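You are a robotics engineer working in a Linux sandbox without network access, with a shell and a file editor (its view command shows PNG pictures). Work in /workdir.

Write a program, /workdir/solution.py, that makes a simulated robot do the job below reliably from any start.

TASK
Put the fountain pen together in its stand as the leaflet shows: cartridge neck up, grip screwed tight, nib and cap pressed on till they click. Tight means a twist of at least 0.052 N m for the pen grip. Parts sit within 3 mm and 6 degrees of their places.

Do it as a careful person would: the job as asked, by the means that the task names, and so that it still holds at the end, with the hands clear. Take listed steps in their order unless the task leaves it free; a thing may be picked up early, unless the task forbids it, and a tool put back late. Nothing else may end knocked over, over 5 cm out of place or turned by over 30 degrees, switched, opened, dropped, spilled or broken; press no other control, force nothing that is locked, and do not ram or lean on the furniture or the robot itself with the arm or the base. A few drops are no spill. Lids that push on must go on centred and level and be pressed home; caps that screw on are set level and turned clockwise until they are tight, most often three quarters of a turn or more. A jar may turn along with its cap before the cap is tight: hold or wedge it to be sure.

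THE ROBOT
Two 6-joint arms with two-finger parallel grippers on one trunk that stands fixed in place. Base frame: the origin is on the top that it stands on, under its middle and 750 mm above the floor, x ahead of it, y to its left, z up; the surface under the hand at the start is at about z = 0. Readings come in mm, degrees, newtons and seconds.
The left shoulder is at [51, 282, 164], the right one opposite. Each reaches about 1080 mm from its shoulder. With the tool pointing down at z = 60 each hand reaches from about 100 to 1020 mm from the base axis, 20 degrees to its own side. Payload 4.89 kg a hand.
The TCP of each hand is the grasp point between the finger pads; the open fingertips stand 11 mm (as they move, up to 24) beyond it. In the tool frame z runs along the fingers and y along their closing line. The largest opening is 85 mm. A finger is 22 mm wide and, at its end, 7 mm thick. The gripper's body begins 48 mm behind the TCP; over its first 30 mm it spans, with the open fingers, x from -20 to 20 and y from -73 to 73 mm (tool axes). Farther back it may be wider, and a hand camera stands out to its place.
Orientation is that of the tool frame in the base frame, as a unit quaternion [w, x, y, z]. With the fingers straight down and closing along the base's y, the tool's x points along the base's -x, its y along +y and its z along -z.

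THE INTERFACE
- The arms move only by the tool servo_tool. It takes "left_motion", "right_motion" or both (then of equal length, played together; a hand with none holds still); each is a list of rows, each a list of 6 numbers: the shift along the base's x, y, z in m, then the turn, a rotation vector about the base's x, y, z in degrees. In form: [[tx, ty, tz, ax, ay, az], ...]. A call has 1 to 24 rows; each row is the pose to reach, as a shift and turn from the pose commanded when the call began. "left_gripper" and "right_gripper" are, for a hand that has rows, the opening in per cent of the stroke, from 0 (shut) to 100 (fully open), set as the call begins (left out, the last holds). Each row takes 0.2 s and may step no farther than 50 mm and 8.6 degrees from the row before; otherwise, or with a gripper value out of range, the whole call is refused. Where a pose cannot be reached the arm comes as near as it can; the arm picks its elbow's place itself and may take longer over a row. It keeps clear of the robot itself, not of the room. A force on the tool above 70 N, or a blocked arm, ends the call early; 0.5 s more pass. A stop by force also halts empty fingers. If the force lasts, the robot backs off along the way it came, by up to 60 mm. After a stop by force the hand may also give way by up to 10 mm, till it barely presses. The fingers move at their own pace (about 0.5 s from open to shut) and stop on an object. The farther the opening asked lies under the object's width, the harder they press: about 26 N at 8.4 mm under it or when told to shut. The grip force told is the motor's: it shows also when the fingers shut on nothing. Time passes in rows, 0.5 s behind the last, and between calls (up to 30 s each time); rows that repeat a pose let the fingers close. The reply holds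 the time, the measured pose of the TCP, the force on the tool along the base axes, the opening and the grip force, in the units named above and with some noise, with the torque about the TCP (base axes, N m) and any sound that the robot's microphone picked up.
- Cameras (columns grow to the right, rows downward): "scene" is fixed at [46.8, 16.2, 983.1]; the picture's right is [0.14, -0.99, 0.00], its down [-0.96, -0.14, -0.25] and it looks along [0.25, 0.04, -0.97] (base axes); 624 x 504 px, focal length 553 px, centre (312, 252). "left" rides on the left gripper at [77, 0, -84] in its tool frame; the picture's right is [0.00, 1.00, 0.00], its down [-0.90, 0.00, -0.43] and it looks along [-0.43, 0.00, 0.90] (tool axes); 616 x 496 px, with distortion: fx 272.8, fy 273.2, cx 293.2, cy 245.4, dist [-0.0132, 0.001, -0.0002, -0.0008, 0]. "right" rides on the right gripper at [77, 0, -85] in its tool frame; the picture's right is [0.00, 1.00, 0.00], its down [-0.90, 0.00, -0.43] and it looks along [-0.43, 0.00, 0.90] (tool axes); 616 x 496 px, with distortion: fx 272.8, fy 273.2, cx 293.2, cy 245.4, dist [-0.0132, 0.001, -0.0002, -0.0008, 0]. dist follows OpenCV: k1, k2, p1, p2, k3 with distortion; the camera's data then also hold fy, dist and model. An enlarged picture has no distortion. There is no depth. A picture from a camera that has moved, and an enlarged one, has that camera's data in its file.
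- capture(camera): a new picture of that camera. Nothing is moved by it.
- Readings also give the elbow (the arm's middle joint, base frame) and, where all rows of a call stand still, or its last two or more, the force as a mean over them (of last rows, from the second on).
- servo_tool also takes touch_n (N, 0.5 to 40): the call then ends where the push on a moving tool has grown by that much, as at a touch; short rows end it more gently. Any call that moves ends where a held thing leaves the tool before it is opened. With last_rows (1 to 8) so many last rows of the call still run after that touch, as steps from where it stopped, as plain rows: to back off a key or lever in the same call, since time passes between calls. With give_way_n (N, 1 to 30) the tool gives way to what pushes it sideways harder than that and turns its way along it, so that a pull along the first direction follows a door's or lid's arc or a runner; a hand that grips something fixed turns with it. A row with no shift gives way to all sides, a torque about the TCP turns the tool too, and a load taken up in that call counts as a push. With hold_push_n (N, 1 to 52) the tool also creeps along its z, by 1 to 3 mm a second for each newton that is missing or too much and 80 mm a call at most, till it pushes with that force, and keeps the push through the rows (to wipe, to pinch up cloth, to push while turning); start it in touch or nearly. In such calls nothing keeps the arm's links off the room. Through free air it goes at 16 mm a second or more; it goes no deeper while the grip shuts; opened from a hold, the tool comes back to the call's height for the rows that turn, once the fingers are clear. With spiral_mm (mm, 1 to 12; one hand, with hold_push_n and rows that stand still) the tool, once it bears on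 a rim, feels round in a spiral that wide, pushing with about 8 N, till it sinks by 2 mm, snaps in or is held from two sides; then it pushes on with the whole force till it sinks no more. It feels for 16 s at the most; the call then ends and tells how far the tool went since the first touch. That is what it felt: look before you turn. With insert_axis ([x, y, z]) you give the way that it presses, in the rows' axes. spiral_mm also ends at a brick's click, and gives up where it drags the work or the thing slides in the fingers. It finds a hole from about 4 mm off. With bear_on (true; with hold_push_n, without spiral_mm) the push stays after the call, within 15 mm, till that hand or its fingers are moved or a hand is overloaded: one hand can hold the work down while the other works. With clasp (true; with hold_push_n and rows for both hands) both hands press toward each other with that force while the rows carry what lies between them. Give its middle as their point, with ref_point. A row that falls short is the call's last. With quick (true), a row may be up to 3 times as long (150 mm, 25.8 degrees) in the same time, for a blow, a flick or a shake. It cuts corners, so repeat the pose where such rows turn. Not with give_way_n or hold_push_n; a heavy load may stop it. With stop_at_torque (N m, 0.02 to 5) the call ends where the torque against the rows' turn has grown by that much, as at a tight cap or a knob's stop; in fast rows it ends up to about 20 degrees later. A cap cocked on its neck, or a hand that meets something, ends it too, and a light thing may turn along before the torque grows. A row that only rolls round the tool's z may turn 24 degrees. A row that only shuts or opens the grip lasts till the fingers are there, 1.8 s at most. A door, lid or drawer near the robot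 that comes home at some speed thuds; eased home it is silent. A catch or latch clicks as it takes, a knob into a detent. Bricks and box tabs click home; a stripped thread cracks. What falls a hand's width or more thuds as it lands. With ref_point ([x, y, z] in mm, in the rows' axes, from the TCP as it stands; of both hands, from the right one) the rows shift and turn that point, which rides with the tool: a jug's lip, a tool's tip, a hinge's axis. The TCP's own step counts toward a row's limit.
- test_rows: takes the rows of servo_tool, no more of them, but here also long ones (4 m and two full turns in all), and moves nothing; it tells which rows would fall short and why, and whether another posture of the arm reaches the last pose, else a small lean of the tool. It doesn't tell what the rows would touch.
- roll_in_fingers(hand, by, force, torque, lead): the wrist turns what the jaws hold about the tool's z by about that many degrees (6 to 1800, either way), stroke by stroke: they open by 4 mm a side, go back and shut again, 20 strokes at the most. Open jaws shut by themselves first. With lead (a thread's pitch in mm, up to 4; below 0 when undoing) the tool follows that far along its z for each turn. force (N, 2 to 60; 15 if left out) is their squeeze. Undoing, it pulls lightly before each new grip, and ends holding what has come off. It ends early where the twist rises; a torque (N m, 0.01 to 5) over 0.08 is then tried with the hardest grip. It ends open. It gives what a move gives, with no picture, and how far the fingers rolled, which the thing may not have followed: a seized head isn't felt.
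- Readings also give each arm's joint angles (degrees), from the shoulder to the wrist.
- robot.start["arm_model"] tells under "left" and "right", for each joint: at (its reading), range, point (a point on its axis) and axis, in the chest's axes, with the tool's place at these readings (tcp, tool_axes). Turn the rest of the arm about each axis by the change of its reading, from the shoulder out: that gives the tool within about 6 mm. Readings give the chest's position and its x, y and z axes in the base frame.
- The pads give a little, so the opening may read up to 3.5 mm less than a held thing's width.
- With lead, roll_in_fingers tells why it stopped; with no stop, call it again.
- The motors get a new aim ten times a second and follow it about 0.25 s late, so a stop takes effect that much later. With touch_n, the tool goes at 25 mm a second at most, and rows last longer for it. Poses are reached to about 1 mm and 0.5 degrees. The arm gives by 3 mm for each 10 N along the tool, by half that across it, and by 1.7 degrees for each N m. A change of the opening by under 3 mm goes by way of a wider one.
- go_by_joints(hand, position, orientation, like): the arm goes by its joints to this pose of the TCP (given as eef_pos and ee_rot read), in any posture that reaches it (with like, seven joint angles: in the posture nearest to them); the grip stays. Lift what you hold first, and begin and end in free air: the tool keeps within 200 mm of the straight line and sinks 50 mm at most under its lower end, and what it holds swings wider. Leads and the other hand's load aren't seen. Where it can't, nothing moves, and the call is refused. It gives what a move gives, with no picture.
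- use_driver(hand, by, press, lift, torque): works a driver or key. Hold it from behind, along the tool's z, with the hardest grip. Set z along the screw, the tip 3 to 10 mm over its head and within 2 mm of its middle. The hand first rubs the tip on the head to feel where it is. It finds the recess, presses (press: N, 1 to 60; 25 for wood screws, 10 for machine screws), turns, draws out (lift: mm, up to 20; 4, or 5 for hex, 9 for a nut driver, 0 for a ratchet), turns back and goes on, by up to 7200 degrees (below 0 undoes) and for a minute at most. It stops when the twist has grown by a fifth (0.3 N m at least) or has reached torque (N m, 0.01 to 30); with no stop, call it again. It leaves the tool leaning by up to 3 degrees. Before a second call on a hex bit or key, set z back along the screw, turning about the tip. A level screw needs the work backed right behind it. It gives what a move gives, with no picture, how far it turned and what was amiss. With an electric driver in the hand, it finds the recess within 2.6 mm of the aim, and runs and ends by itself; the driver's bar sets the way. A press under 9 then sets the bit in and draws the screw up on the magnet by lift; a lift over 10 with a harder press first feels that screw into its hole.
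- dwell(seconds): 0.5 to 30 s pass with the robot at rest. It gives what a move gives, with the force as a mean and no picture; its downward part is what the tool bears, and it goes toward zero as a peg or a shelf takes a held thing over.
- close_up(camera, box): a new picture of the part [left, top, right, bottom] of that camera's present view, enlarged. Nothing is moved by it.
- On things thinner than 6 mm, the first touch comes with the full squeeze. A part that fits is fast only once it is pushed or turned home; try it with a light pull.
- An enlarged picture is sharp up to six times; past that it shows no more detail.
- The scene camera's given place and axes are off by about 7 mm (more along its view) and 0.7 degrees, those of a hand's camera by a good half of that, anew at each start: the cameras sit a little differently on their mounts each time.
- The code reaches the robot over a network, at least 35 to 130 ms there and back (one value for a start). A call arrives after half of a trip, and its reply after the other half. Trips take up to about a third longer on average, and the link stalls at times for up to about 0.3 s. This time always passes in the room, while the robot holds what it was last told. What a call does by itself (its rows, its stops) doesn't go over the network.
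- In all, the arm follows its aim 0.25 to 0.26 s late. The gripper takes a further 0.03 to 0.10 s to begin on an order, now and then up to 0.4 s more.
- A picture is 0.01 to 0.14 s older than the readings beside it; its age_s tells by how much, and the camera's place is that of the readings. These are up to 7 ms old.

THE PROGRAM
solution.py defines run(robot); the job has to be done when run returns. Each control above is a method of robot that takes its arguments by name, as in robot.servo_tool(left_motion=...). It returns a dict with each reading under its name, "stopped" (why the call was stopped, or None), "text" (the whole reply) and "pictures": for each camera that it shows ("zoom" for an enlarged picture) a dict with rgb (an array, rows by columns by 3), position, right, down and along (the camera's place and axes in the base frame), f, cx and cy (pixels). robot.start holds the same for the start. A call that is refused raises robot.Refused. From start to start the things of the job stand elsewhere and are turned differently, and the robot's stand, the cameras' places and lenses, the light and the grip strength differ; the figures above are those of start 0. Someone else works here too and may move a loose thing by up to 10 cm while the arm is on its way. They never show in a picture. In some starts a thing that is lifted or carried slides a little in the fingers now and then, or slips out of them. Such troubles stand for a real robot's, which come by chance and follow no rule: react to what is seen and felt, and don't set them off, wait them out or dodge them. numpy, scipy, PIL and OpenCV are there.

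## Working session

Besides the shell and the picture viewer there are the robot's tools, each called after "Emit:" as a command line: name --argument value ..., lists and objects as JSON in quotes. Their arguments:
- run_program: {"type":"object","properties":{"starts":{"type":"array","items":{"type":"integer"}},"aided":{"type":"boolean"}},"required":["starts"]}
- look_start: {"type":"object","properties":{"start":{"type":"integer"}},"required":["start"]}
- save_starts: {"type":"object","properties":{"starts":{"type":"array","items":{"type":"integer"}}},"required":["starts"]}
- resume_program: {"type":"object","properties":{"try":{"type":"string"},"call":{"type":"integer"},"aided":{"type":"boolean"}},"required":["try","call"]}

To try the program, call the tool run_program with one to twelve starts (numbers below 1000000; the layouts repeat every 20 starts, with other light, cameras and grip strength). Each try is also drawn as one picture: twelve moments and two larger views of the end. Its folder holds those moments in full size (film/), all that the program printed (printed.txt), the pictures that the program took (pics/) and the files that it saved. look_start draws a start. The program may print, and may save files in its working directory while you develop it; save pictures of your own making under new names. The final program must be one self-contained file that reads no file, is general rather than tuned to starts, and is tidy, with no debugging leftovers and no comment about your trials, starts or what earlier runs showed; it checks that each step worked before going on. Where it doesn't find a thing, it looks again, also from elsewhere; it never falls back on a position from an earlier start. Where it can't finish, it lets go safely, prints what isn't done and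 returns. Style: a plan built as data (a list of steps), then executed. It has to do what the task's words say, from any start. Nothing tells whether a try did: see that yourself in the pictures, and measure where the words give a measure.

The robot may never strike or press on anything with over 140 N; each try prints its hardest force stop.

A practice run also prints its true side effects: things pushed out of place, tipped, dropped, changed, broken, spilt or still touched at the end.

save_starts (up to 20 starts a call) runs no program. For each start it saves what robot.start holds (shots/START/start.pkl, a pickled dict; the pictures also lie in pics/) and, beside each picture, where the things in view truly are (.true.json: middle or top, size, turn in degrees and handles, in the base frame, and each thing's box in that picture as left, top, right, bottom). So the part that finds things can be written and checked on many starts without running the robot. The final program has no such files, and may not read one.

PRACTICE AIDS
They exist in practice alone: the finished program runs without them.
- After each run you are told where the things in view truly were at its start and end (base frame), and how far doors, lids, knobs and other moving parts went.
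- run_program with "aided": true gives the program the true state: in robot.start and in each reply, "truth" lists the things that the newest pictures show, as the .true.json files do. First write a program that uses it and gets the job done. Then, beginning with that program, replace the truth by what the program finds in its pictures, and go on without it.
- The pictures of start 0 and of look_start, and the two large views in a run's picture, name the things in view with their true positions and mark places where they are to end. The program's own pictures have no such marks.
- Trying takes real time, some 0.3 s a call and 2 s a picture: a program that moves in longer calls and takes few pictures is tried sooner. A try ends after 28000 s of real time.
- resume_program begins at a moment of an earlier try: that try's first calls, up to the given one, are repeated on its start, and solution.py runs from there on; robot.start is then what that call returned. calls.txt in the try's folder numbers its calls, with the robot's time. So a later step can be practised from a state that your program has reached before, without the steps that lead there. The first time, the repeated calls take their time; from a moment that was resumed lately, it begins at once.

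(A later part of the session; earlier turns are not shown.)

```bash
cd /workdir && ls && wc -l src/*.py && cat src/00_head.py src/10_arm.py src/20_view.py
```

```text
__pycache__
dev
pics
runs
shots
solution.py
src
start0
   70 src/00_head.py
  202 src/10_arm.py
   50 src/20_view.py
  229 src/30_fit.py
   66 src/40_things.py
  133 src/45_survey.py
  167 src/50_robot.py
   96 src/60_bench.py
   94 src/70_moving.py
  276 src/75_looking.py
  397 src/80_job.py
 1780 total
"""Puts the fountain pen together in its stand.

The hand cameras find the stand, the rack, the parts and the leaflet, and are calibrated on the
stand's outline.  PLAN lists the leaflet's steps; each is carried out by whichever arm has room for
it, checked by sight and feel, and tried again if it did not work.
Lengths are in mm, angles in degrees, places in the base frame.
"""
import contextlib
import copy
import itertools
from collections import Counter
from dataclasses import dataclass, field

import cv2
import numpy as np
from scipy.optimize import least_squares
from scipy.spatial.transform import Rotation

HANDS = ("left", "right")
UP = np.array([0.0, 0.0, 1.0])


class Trouble(Exception):
    """A step did not work; the message says what was seen or felt."""


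class Missed(Trouble):
    """Something is not where it was last seen."""


class NoWay(Trouble):
    """An arm cannot get to a pose."""


def unit(v):
    v = np.asarray(v, float)
    return v / np.maximum(np.linalg.norm(v, axis=-1, keepdims=True), 1e-9)


def wrap(angle, period=360.0):
    return (angle + period / 2) % period - period / 2


def heading(angle):
    """The level unit vector(s) at this angle from the base's x."""
    a = np.radians(angle)
    return np.stack([np.cos(a), np.sin(a), np.zeros_like(a)], axis=-1)


def bearing(v):
    return float(np.degrees(np.arctan2(v[1], v[0])))


def turn(vector):
    """The rotation matrix of a rotation vector."""
    return Rotation.from_rotvec(vector, degrees=True).as_matrix()


def turn_between(start, end):
    """The rotation vector that takes the axes `start` to the axes `end`."""
    return Rotation.from_matrix(end @ start.T).as_rotvec(degrees=True)


def angle_between(a, b):
    return float(np.degrees(np.arccos(np.clip(unit(a) @ unit(b), -1, 1))))


def level_distance(a, b):
    return float(np.hypot(a[0] - b[0], a[1] - b[1]))


# ---------------------------------------------------------------- the arms and the room they need

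SIDE = {"left": 1.0, "right": -1.0}
UPPER_ARM, FOREARM, WRIST_LINK, HAND_LENGTH, WRIST_OFFSET = 425.0, 392.0, 100.0, 242.0, 134.0
ROLL_LIMIT = 171.0
HIGH = 430.0                                 # the TCP's height where it is over everything on the table
PARKING = ((0, 330), (30, 330), (60, 330), (90, 430), (120, 500))  # swing and reach on the way aside
TIP = 23.5                                   # how far nearly shut fingertips stand beyond the TCP
CAMERA_PLACE = np.array([77.0, 0.0, -84.0])  # in the tool frame, as drawn
CAMERA_AXES = turn([0, -25.5, 0]) @ np.array([[0.0, -1, 0], [1, 0, 0], [0, 0, 1]])
TRUNK = [((0, 0, 0), (0, 0, 40), 54), ((-85, 0, 90), (52, 0, 90), 30), ((0, 0, 90), (-150, 0, 900), 19)]


def shoulder_of(hand):
    return np.array([60.0, 420.0 * SIDE[hand], 164.0])


def arm_plane(hand, tcp, axis):
    """For TCP places and tool z axes: the arm's outward and sideways directions, the direction
    of its wrist link, and the wrist's distance along the outward direction."""
    side = SIDE[hand]
    wrist = tcp - HAND_LENGTH * axis - shoulder_of(hand)
    reach = np.sqrt(np.maximum(wrist[..., 0] ** 2 + wrist[..., 1] ** 2 - WRIST_OFFSET ** 2, 0))
    swing = side * np.degrees(np.arctan2(side * wrist[..., 1], wrist[..., 0]) + np.arctan2(WRIST_OFFSET, reach))
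    outward, sideways = heading(swing), heading(swing + 90 * side)
    return outward, sideways, unit(side * np.cross(axis, sideways)), reach


def tool_axes(hand, tcp, axis, roll):
    """The tool's axes (as columns) when the last joint stands at `roll`."""
    link = arm_plane(hand, tcp, axis)[2]
    roll = np.radians(roll)[..., None]
    x = -link * np.cos(roll) + np.cross(axis, link) * np.sin(roll)
    return np.stack([x, np.cross(axis, x), axis], axis=-1)


def roll_of(hand, tcp, axes):
    link = arm_plane(hand, tcp, axes[..., 2])[2]
    x = axes[..., 0]
    return np.degrees(np.arctan2(np.sum(x * np.cross(axes[..., 2], link), -1), -np.sum(x * link, -1)))


def pointing_down(yaw):
    """Tool axes with the fingers straight down and the camera looking toward `yaw`."""
    return np.column_stack([-heading(yaw), heading(yaw + 90), -UP])


def swung_out(hand, swing, reach):
    """A pose high over the table, with the arm swung out to its own side by this angle."""
    side = SIDE[hand]
    tcp = (shoulder_of(hand) * [1, 1, 0] + reach * heading(side * swing)
           - WRIST_OFFSET * heading(side * (swing + 90)) + HIGH * UP)
    return tcp, tool_axes(hand, tcp, -UP, np.array(0.0))


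def arm_links(hand, tcp, axis):
    """The links as capsules (from, to, radius), and whether the joints allow each pose."""
    outward, sideways, link, reach = arm_plane(hand, tcp, axis)
    shoulder = np.broadcast_to(shoulder_of(hand), tcp.shape)
    wrist = tcp - HAND_LENGTH * axis
    pivot = wrist - WRIST_LINK * link
    out, up = np.sum((pivot - shoulder) * outward, -1), pivot[..., 2] - shoulder[..., 2]
    span = np.hypot(out, up)
    lift = np.arctan2(out, up) - np.arccos(np.clip(
        (UPPER_ARM ** 2 + span ** 2 - FOREARM ** 2) / (2 * UPPER_ARM * span), -1, 1))
    elbow = shoulder + UPPER_ARM * (np.sin(lift)[..., None] * outward + np.cos(lift)[..., None] * UP)
    allowed = ((reach > 40) & (span > 166) & (span < 800) & (lift > np.radians(-90)) & (outward[..., 0] > -0.95)
               & (abs(np.sum(axis * sideways, -1)) < 0.87))
    return allowed, [
        (shoulder * [1, 1, 0], shoulder, 70), (shoulder, shoulder - 150 * sideways, 64),
        (shoulder - 138 * sideways, elbow - 138 * sideways, 56), (elbow - 150 * sideways, elbow, 64),
        (elbow - 7 * sideways, pivot + 127 * sideways, 44), (pivot + 150 * sideways, pivot, 46),
        (pivot - 20 * link, wrist, 46), (wrist - 20 * axis, tcp - 100 * axis, 46)]


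def hand_balls(opening):
    """The fingers, their links and the camera, as balls (x, y, z, radius) in the tool frame."""
    half, tip = opening / 2, TIP - 12.5 * (opening / 85) ** 2
    balls = [(77, 0, -96, 34), (45, 0, -105, 26)] + [(0, y, -72, 25) for y in (-48, -24, 0, 24, 48)]
    for side in (-1, 1):
        balls += [(x, side * (half + 3.5), tip - z, 3.5) for x in (-8, 0, 8) for z in (3.5, 10)]
        balls += [(x, side * (half + 7), tip - z, 7) for x in (-5, 5) for z in (18, 28)]
        balls += [(0, side * (half + 13), tip - 44, 15), (0, side * (0.6 * half + 33), -42, 19)]
    return np.array(balls, float)


def beads(start, end, radius, count=10):
    """A capsule as a row of balls."""
    return np.column_stack([np.linspace(start, end, count), np.full(count, radius)])


def in_gripper(points, opening):
    """Whether points in the tool frame lie in the fingers or the gripper's body, or next to the pads."""
    x, y, z = np.moveaxis(np.abs(points) * [1, 1, 0] + points * [0, 0, 1], -1, 0)
    back = TIP + 1 - z
    finger = (back > 0) & (x < np.where(back < 30, 12, 20)) & (y > opening / 2 - 0.5) & (y < opening / 2 + 9 + 0.8 * back)
    return (z > -75) & (finger | (z < -40) & (x < 30) & (y < 73))


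def to_capsule(points, start, end, radius):
    start, along = np.asarray(start, float), np.subtract(end, start, dtype=float)
    start, along = start[..., None, :], along[..., None, :]
    t = np.clip(np.sum((points - start) * along, -1) / np.sum(along * along, -1), 0, 1)
    return np.linalg.norm(points - start - t[..., None] * along, axis=-1) - radius


def capsule(start, end, radius):
    """Obstacles are functions that give the distance of points from them."""
    return lambda points: to_capsule(points, start, end, radius)


def cylinder(foot, axis, length, radius):
    def distance(points):
        along = (points - foot) @ axis
        return np.maximum.reduce([np.linalg.norm(points - foot - along[..., None] * axis, axis=-1) - radius,
                                  -along, along - length])
    return distance


def block(centre, yaw, length, width, top, lean=0.0):
    """A block on the table; its near long side may lean back."""
    def distance(points):
        along, across = (points - centre) @ heading(yaw), (points - centre) @ heading(yaw + 90)
        front = -(across + width / 2) * np.cos(np.radians(lean)) + points[..., 2] * np.sin(np.radians(lean))
        return np.maximum.reduce([abs(along) - length / 2, front, across - width / 2, points[..., 2] - top])
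    return distance


def clearance(hand, tcp, axes, opening, obstacles, load=None):
    """For each pose, the least gap between arm, hand and load and the robot, table and obstacles."""
    allowed, links = arm_links(hand, tcp, axes[..., 2])
    balls = hand_balls(opening) if load is None else np.vstack([hand_balls(opening), load])
    points = [tcp[:, None] + np.einsum("nij,kj->nki", axes, balls[:, :3])]
    radii = [balls[:, 3]]
    for (start, end, radius), count in zip(links[:2:-1], (5, 3, 4, 8, 3)):
        points.append(start[:, None] + np.linspace(0, 1, count)[:, None] * (end - start)[:, None])
        radii.append(np.full(count, radius))
    points, radii = np.concatenate(points, axis=1), np.concatenate(radii)
    gaps = np.minimum.reduce([points[..., 2] + 8] + [obstacle(points) for obstacle in obstacles]
                             + [to_capsule(points, *part) for part in TRUNK]) - radii
    outer = len(balls) + 8
    own = np.minimum.reduce([to_capsule(points[:, :outer], *link) for link in links[:3]]) - radii[:outer] - 8
    forearm = to_capsule(points[:, :len(balls)], *links[4]) - radii[:len(balls)]
    gap = np.minimum.reduce([gaps.min(1), own.min(1), forearm.min(1)])
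    return np.where(allowed & (abs(roll_of(hand, tcp, axes)) <= ROLL_LIMIT + 2), gap, -99.0)


def sweep(hand, start, end, step=40.0):
    """Poses on the straight way between two poses (TCP, axes), at most a row's length apart."""
    (p0, r0), (p1, r1) = start, end
    a, b = roll_of(hand, p0, r0), roll_of(hand, p1, r1)
    count = max(1, int(np.ceil(max(np.linalg.norm(p1 - p0) / step, abs(b - a) / 8))))
    while True:
        t = np.linspace(0, 1, count + 1)
        tcp = p0 + t[:, None] * (p1 - p0)
        axes = tool_axes(hand, tcp, unit(r0[:, 2] + t[:, None] * (r1[:, 2] - r0[:, 2])), a + t * (b - a))
        steps = Rotation.from_matrix(axes[1:] @ axes[:-1].transpose(0, 2, 1)).magnitude()
        if np.degrees(steps.max()) < 8 or count > 150:
            return tcp, axes
        count += 1 + count // 8


def find_route(hand, start, end, gap_at):
    """The poses of a clear way from start to end, or None.  `gap_at` gives the clearance of poses.
    The way goes straight if it can, else over and around, and never comes closer than its ends do."""
    (p0, r0), (p1, r1) = start, end
    end_gaps = gap_at(np.array([p0, p1]), np.array([r0, r1]))
    rolls = roll_of(hand, p0, r0), roll_of(hand, p1, r1)

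    def between(place, share):
        axis = unit(r0[:, 2] + share * (r1[:, 2] - r0[:, 2]))
        return place, tool_axes(hand, place, axis, np.array(rolls[0] + share * (rolls[1] - rolls[0])))

    def is_clear(a, b):
        tcp, axes = sweep(hand, a, b, step=10.0)
        needed = np.minimum.reduce([np.full(len(tcp), 14.0)] + [
            gap - 1.5 + 0.1 * np.linalg.norm(tcp - p, axis=1) for gap, p in zip(end_gaps, (p0, p1))])
        return bool(np.all(gap_at(tcp, axes) >= needed))

    routes = [[start, end]]
    for rise in (0, 30, 70, 120, 180, 260):
        z = max(p0[2], p1[2]) + rise
        over = [(np.array([p[0], p[1], z]), r) for p, r in (start, end)]
        routes.append([start, *over, end])
        for x, y in itertools.product((190, 260, 330), (-260, -130, 0, 130, 260)):
            place = np.array([x, y, z], float)
            routes.append([start, over[0], between(place, 0.5), over[1], end])
            routes.append([start, over[0], between(place, 0), between(place, 1), over[1], end])
    routes.sort(key=lambda way: 25 * len(way) + sum(np.linalg.norm(b[0] - a[0]) for a, b in zip(way, way[1:])))
    known = {}
    for way in routes:
        for a, b in zip(way, way[1:]):
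            key = np.round(np.r_[a[0], a[1].ravel(), b[0], b[1].ravel()], 2).tobytes()
            if key not in known:
                known[key] = is_clear(a, b)
            if not known[key]:
                break
        else:
            return way
    return None


# ---------------------------------------------------------------- pictures

@dataclass
class Mount:
    """How a camera truly sits, against its given place: shift and turn in its own axes."""
    error: np.ndarray = field(default_factory=lambda: np.zeros(6))
    offset: np.ndarray = field(default_factory=lambda: np.zeros(3))  # of its given place from the TCP readings
    calibrated: bool = False


class View:
    """A picture without distortion, with the geometry to go between it and the room."""

    def __init__(self, picture, mount, pose=None, covers=()):
        self.rgb, self.mount, self.pose, self.covers = picture["rgb"], mount, pose, list(covers)
        self.f, self.centre = picture["f"], np.array([picture["cx"], picture["cy"]]) - 0.5
        self.given_place = np.array(picture["position"], float)
        self.given_axes = Rotation.from_matrix(
            np.column_stack([picture["right"], picture["down"], picture["along"]])).as_matrix()
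        self.size, self.fields = np.array(self.rgb.shape[1::-1]), {}

    def camera(self, error=None):
        error = self.mount.error if error is None else error
        return self.given_place - self.mount.offset + self.given_axes @ error[:3], self.given_axes @ turn(error[3:])

    @property
    def eye(self):
        return self.camera()[0]

    def project(self, points, error=None):
        place, axes = self.camera(error)
        local = (np.asarray(points, float) - place) @ axes
        return self.centre + self.f * local[..., :2] / np.maximum(local[..., 2:], 1.0)

    def rays(self, pixels):
        flat = (np.asarray(pixels, float) - self.centre) / self.f
        return np.concatenate([flat, np.ones_like(flat[..., :1])], axis=-1) @ self.camera()[1].T

    def at_height(self, pixels, z):
        rays = self.rays(pixels)
        return self.eye + rays * ((z - self.eye[2]) / np.minimum(rays[..., 2:], -1e-3))

    def shows(self, pixels, margin=2):
        return np.all((pixels >= margin) & (pixels <= self.size - 1 - margin), axis=-1)

    def pixels_per_mm(self, point):
        place, axes = self.camera()
        return self.f / max(float((point - place) @ axes[:, 2]), 1.0)
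```

```bash
cd /workdir && cat src/30_fit.py src/40_things.py
```

```text
# ---------------------------------------------------------------- fitting known shapes to edges

@dataclass(frozen=True, eq=False)
class Shape:
    """A round or hexagonal body on its own z axis, foot at z = 0."""
    profile: tuple          # (height, radius) from foot to top; for a hexagon, half the width over flats
    rims: tuple = ()        # (height, radius) of edges that run round it
    bores: tuple = ()       # (height, radius) of round openings
    flanks: tuple = ()      # height ranges whose outline stands out
    lines: tuple = ()       # straight edges, as pairs of points
    hexagon: bool = False

    @property
    def length(self):
        return self.profile[-1][0]

    def radius_at(self, height):
        return np.interp(height, *zip(*self.profile))

    def contains(self, points, skin=0.25):
        if self.hexagon:
            radius = np.abs(points @ heading(np.array([0.0, 60.0, 120.0])).T).max(-1)
        else:
            radius = np.hypot(points[..., 0], points[..., 1])
        z = points[..., 2]
        return (z > skin) & (z < self.length - skin) & (radius < self.radius_at(z) - skin)

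    def contour(self, eye):
        """Points and directions of the edges seen from `eye`, all in the shape's own frame."""
        points, directions, lines = [], [], list(self.lines)
        corners = heading(30.0 + 60 * np.arange(7)) / np.cos(np.pi / 6)
        for height, radius in self.bores + (() if self.hexagon else self.rims):
            angles = np.linspace(0, 360, int(14 + 4 * radius), endpoint=False)
            points.append(radius * heading(angles) + height * UP)
            directions.append(heading(angles + 90))
        if self.hexagon:
            lines += [(r * a + h * UP, r * b + h * UP) for h, r in self.rims for a, b in zip(corners, corners[1:])]
        for low, high in self.flanks:
            r0, r1 = self.radius_at(low), self.radius_at(high)
            if self.hexagon:
                sides = corners[:6]
            else:
                cosine = (r0 + (r1 - r0) / (high - low) * (eye[2] - low)) / max(np.hypot(*eye[:2]), 1e-6)
                spread = np.degrees(np.arccos(cosine)) if abs(cosine) < 0.9 else None
                sides = [] if spread is None else heading(bearing(eye) + np.array([spread, -spread]))
            lines += [(r0 * side + low * UP, r1 * side + high * UP) for side in sides]
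        for start, end in np.array(lines, float):
            count = int(np.clip(np.linalg.norm(end - start) / 1.5, 6, 20))
            points.append(start + np.linspace(0.1, 0.9, count)[:, None] * (end - start))
            directions.append(np.tile(unit(end - start), (count, 1)))
        points, directions = np.vstack(points), np.vstack(directions)
        seen = ~hidden_by(self.contains, points, eye)
        return points[seen], directions[seen]


def hidden_by(contains, points, eye):
    """Whether the way from each point to the eye leads through a body."""
    steps = np.r_[0:10:0.5, 10:90:1.5, 90:330:3]
    return contains(points[:, None] + steps[:, None] * unit(eye - points)[:, None]).any(1)


@dataclass
class Fit:
    values: np.ndarray
    support: float          # the share of the contour that lies on edges in the pictures
    origin: np.ndarray
    axes: np.ndarray


EDGE = 0.012                # the least step in log colour per pixel that counts as an edge


def edge_field(view, blur):
    """The picture's colour gradients as a structure tensor (xx, xy, yy)."""
    if blur not in view.fields:
        rgb = view.rgb.astype(np.float32)
        level = np.log(cv2.GaussianBlur(rgb, (0, 0), blur) + 0.2 * float(np.median(rgb)) + 2)
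        channels = level @ np.array([[0.33, 1.1, -0.9], [0.34, 0, 1.8], [0.33, -1.1, -0.9]], np.float32)
        gy, gx = (g * (0.5 + blur) / 1.7 for g in np.gradient(channels, axis=(0, 1)))
        view.fields[blur] = np.dstack([(gx * gx).sum(2), (gx * gy).sum(2), (gy * gy).sum(2)])
    return view.fields[blur]


def sample(image, pixels):
    """An image's values at pixel places (an array with two leading dimensions); 0 outside it."""
    pixels = pixels.astype(np.float32)
    return np.concatenate([cv2.remap(image, part[..., 0], part[..., 1], cv2.INTER_LINEAR)
                           for part in np.array_split(pixels, 1 + len(pixels) // 30000)])


def edge_strength(view, blur, pixels, normals):
    """How much more the colour changes across the contour than along it."""
    xx, xy, yy = np.moveaxis(sample(edge_field(view, blur), pixels), -1, 0)
    nx, ny = normals[..., 0], normals[..., 1]
    across = xx * nx * nx + 2 * xy * nx * ny + yy * ny * ny
    return np.sqrt(np.maximum(across - 2 * (xx + yy - across), 0))


def visible_contour(view, shape, origin, axes, covers):
    """The contour's points in the shape's frame, with their pixels and normals in the picture."""
    local, directions = shape.contour((view.eye - origin) @ axes)
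    points = origin + local @ axes.T
    pixels = view.project(points)
    along = view.project(points + 0.2 * directions @ axes.T) - pixels
    keep = view.shows(pixels, 6) & (np.linalg.norm(along, axis=1) > 0.02 * view.pixels_per_mm(origin))
    for cover in [*view.covers, *covers]:
        keep &= ~hidden_by(cover, points, view.eye)
    return local[keep], pixels[keep], unit(along[keep]) @ np.array([[0.0, 1], [-1, 0]])


def search(view, shape, placement, ranges, covers=(), blur=2.2):
    """Tries all values in these ranges, the last of which turns the shape so much that its contour
    changes.  Gives those at which the contour lies best on edges."""
    best, top = np.array([np.median(values) for values in ranges]), 0.0
    for spin in ranges[-1]:
        candidates = grid(*ranges[:-1], [spin])
        local, _, normals = visible_contour(view, shape, *placement(np.median(candidates, axis=0)), covers)
        if len(local) < 12:
            continue
        origins, axes = placement(candidates)
        pixels = view.project(origins[:, None] + local @ axes.transpose(0, 2, 1))
        strength = edge_strength(view, blur, pixels, normals)
        scores = (strength / (strength + 2 * EDGE)).mean(1)
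        if scores.max() > top:
            best, top = candidates[np.argmax(scores)], scores.max()
    return best


def refine(views, shape, placement, start, spread, covers=(), reaches=(6, 3, 2), calibrate=False):
    """Moves the shape until its contour lies on the nearest edges.  `placement` turns values into an
    origin and axes; `spread` is how far each value may be expected to move.  With `calibrate` the
    views' camera mount is fitted as well."""
    mount, count = views[0].mount, len(start)
    prior, spread = np.array(start, float), np.array(spread, float)
    if calibrate:
        prior, spread = np.r_[prior, mount.error], np.r_[spread, 4, 4, 4, 0.5, 0.5, 0.5]
    values, support = prior, 0.0
    for reach in reaches:
        found, total = [], 0
        for view in views:
            local, pixels, normals = visible_contour(view, shape, *placement(values[:count]), covers)
            if len(local) < 8:
                continue
            offsets = np.arange(-reach - 1, reach + 1.1, 0.25)
            strength = edge_strength(view, 1.2, pixels[:, None] + offsets[:, None] * normals[:, None], normals[:, None])
            best = np.argmax(strength * np.exp(-0.5 * (offsets / reach) ** 2) * peaks(strength), axis=1)
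            good = (best > 0) & (strength[np.arange(len(best)), best] > EDGE)
            found.append((view, local[good], (pixels + offsets[best, None] * normals)[good], normals[good]))
            total += len(local)

        def misses(trial):
            origin, axes = placement(trial[:count])
            return np.concatenate([np.zeros(0)] + [
                np.sum((v.project(origin + p @ axes.T, trial[count:] if calibrate else None) - at) * n, 1)
                for v, p, at, n in found])

        if len(misses(values)) < 10:
            return Fit(values[:count], 0.0, *placement(values[:count]))
        for _ in range(3):
            weights = 1 / np.sqrt(1 + (misses(values) / (0.35 * reach)) ** 2)
            values = least_squares(lambda trial: np.r_[weights * misses(trial), 2 * (trial - prior) / spread],
                                   values, x_scale=spread, method="lm", max_nfev=40).x
        if calibrate:
            mount.error = values[count:]
        tolerance = max(1.6, 0.2 * views[0].pixels_per_mm(placement(values[:count])[0]))
        support = float(np.sum(abs(misses(values)) < tolerance)) / total
    return Fit(values[:count], support, *placement(values[:count]))


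def peaks(profiles):
    """Marks the local maxima along each row."""
    marks = np.zeros(profiles.shape, bool)
    marks[:, 1:-1] = (profiles[:, 1:-1] >= profiles[:, :-2]) & (profiles[:, 1:-1] > profiles[:, 2:])
    return marks


def grid(*ranges):
    return np.stack(np.meshgrid(*ranges, indexing="ij"), axis=-1).reshape(-1, len(ranges))


def around(middle, reach, step):
    return middle + step * np.arange(-round(reach / step), round(reach / step) + 1)


def standing(z):
    """The placement of an upright thing with its foot at height z, from (x, y, yaw)."""
    def placement(values):
        x, y, yaw = np.moveaxis(np.asarray(values, float), -1, 0)
        up = np.broadcast_to(UP, heading(yaw).shape)
        return np.stack([x, y, z + 0 * x], axis=-1), np.stack([heading(yaw), heading(yaw + 90), up], axis=-1)
    return placement


def lying(middle, length, slope):
    """The placement of a thing that lies with its middle near this point, from a shift along and
    across it and its yaw.  Its x is turned up."""
    def placement(values):
        along, across, yaw = np.moveaxis(np.asarray(values, float), -1, 0)
        ahead, aside = heading(yaw), heading(yaw - 90)
        axis = np.cos(np.radians(slope)) * ahead + np.sin(np.radians(slope)) * UP
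        origin = middle + along[..., None] * ahead + across[..., None] * aside - length / 2 * axis
        return origin, np.stack([np.cross(aside, axis), aside, axis], axis=-1)
    return placement


def is_upright(axes):
    return axes[2, 2] > 0.9


def near(origin, axes, pivot, across):
    """The placement of a thing near this pose, from a shift and a lean about the point `pivot` up
    its axis, and a turn about that axis.  Their y runs along `across`, their z along the axis."""
    x = unit(np.cross(across, axes[:, 2]))
    frame = np.column_stack([x, np.cross(axes[:, 2], x), axes[:, 2]])

    def placement(values):
        turned = turn(values[..., 3:5] @ frame[:, :2].T) @ axes @ turn(values[..., 5:] * UP)
        return origin + values[..., :3] @ frame.T + pivot * (axes[:, 2] - turned[..., 2]), turned
    return placement


def body(contains, origin, axes):
    """A cover: a function that tells which points of the room lie in a body at this pose."""
    return lambda points: contains((points - origin) @ axes)


def below(z):
    return lambda points: points[..., 2] < z

# ---------------------------------------------------------------- the things of the job

STAND_TOP, RACK_TOP, RACK_LENGTH, RACK_WIDTH, PEG_TOP = 30.0, 20.0, 230.0, 60.0, 34.0
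LEAFLET_WIDTH, LEAFLET_DEPTH, LEAFLET_TOP, LEAFLET_LEAN = 420.0, 193.0, 265.0, 27.0
LEAFLET_STANDS = ((-154, 196), (-53, 166), (48, 166), (150, 164), (-159, 23), (-56, 23), (47, 33), (149, 63))


def outline(*corners):
    return tuple(zip(corners, corners[1:] + corners[:1]))


STAND = Shape(((0, 41.85), (29.5, 41.85)), rims=((29.5, 41.85),), hexagon=True)
RACK = Shape(((0, 0), (RACK_TOP, 0)), lines=outline(*[
    (u * RACK_LENGTH / 2, v * RACK_WIDTH / 2, RACK_TOP) for u, v in ((1, 1), (-1, 1), (-1, -1), (1, -1))]))


@dataclass(frozen=True, eq=False)
class Part:
    name: str
    shape: Shape
    radius: float       # of the room it takes
    width: float        # between the pads
    hold: float         # the TCP's height over its foot when it is held
    slot: float         # its place along the rack
    rack_z: float       # its foot's height in the rack,
    entry_z: float      # where it enters the stand or pen,
    seat_z: float       # and in the finished pen


BARREL = Part(
    "barrel", radius=8.7, width=15.0, hold=69.0, slot=-90, rack_z=5, entry_z=30, seat_z=5,
    shape=Shape(((0, 6.6), (1.6, 7.45), (66, 7.45)), rims=((0, 6.6), (1.6, 7.45), (65.7, 7.4)), bores=((66, 5.5),),
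                flanks=((1.6, 66),), hexagon=True))
CARTRIDGE = Part(
    "cartridge", radius=3.6, width=7.2, hold=76.0, slot=45, rack_z=5, entry_z=71, seat_z=9,
    shape=Shape(((0, 3.55), (64, 3.55), (68, 2.2), (72, 2.2)), rims=((0, 3.55), (64, 3.55), (72, 2.2)),
                flanks=((0, 64), (68, 72))))
GRIP = Part(
    "grip", radius=7.5, width=12.0, hold=42.0, slot=-45, rack_z=13, entry_z=81, seat_z=64,
    shape=Shape(((0, 4.8), (6.7, 4.8), (6.8, 7.4), (11, 7.4), (11.1, 5.7), (28, 5.7), (30, 5.9), (37, 5.9)),
                rims=((8, 7.4), (10.6, 7.4), (37, 5.9)), bores=((37, 3.3),), flanks=((7, 11), (12, 37))))
BLADE_RIBS = (((2.95, -1.0, 21.5), (3.6, -0.75, 29.3), (0.15, -0.95, 40)),
              ((1.3, -2.55, 21.5), (1.8, -3.1, 29.3), (0.15, -1.05, 40)))
NIB = Part(
    "nib", radius=4.5, width=9.1, hold=37.5, slot=90, rack_z=8, entry_z=101, seat_z=89,
    shape=Shape(((0, 2.55), (11.9, 2.55), (12, 4.45), (20.4, 4.45), (20.5, 2.3), (30, 2.3), (35, 0.5), (40, 0.1)),
                rims=((0, 2.55), (12.1, 4.45), (20.4, 4.45)), flanks=((0, 11.9), (12, 20.4)),
                lines=tuple(np.multiply(rib[k:k + 2], (side, 1, 1))
                            for rib in BLADE_RIBS for k in (0, 1) for side in (1, -1))))
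CAP = Part(
    "cap", radius=10.6, width=17.3, hold=60.0, slot=0, rack_z=20, entry_z=101, seat_z=75,
    shape=Shape(((0, 8.55), (58.8, 8.55), (61, 6.95)), flanks=((0, 58.8),),
                rims=((0, 8.55), (2, 8.6), (5.1, 8.6), (58.8, 8.55), (61, 6.95)),
                lines=tuple(((x, -10.0, 20), (x, -10.0, 56)) for x in (-2.1, 2.1))))
PARTS = (BARREL, CARTRIDGE, GRIP, NIB, CAP)


def leaflet_points(values, across, slant):
    """Places on the leaflet's leaning board, for leaflets at (x, y, yaw)."""
    origin, axes = standing(0)(values)
    lean = np.radians(LEAFLET_LEAN)
    local = np.column_stack([across, slant * np.sin(lean) - LEAFLET_DEPTH / 2, slant * np.cos(lean)])
    return origin[..., None, :] + np.einsum("...ij,kj->...ki", axes, local)
```

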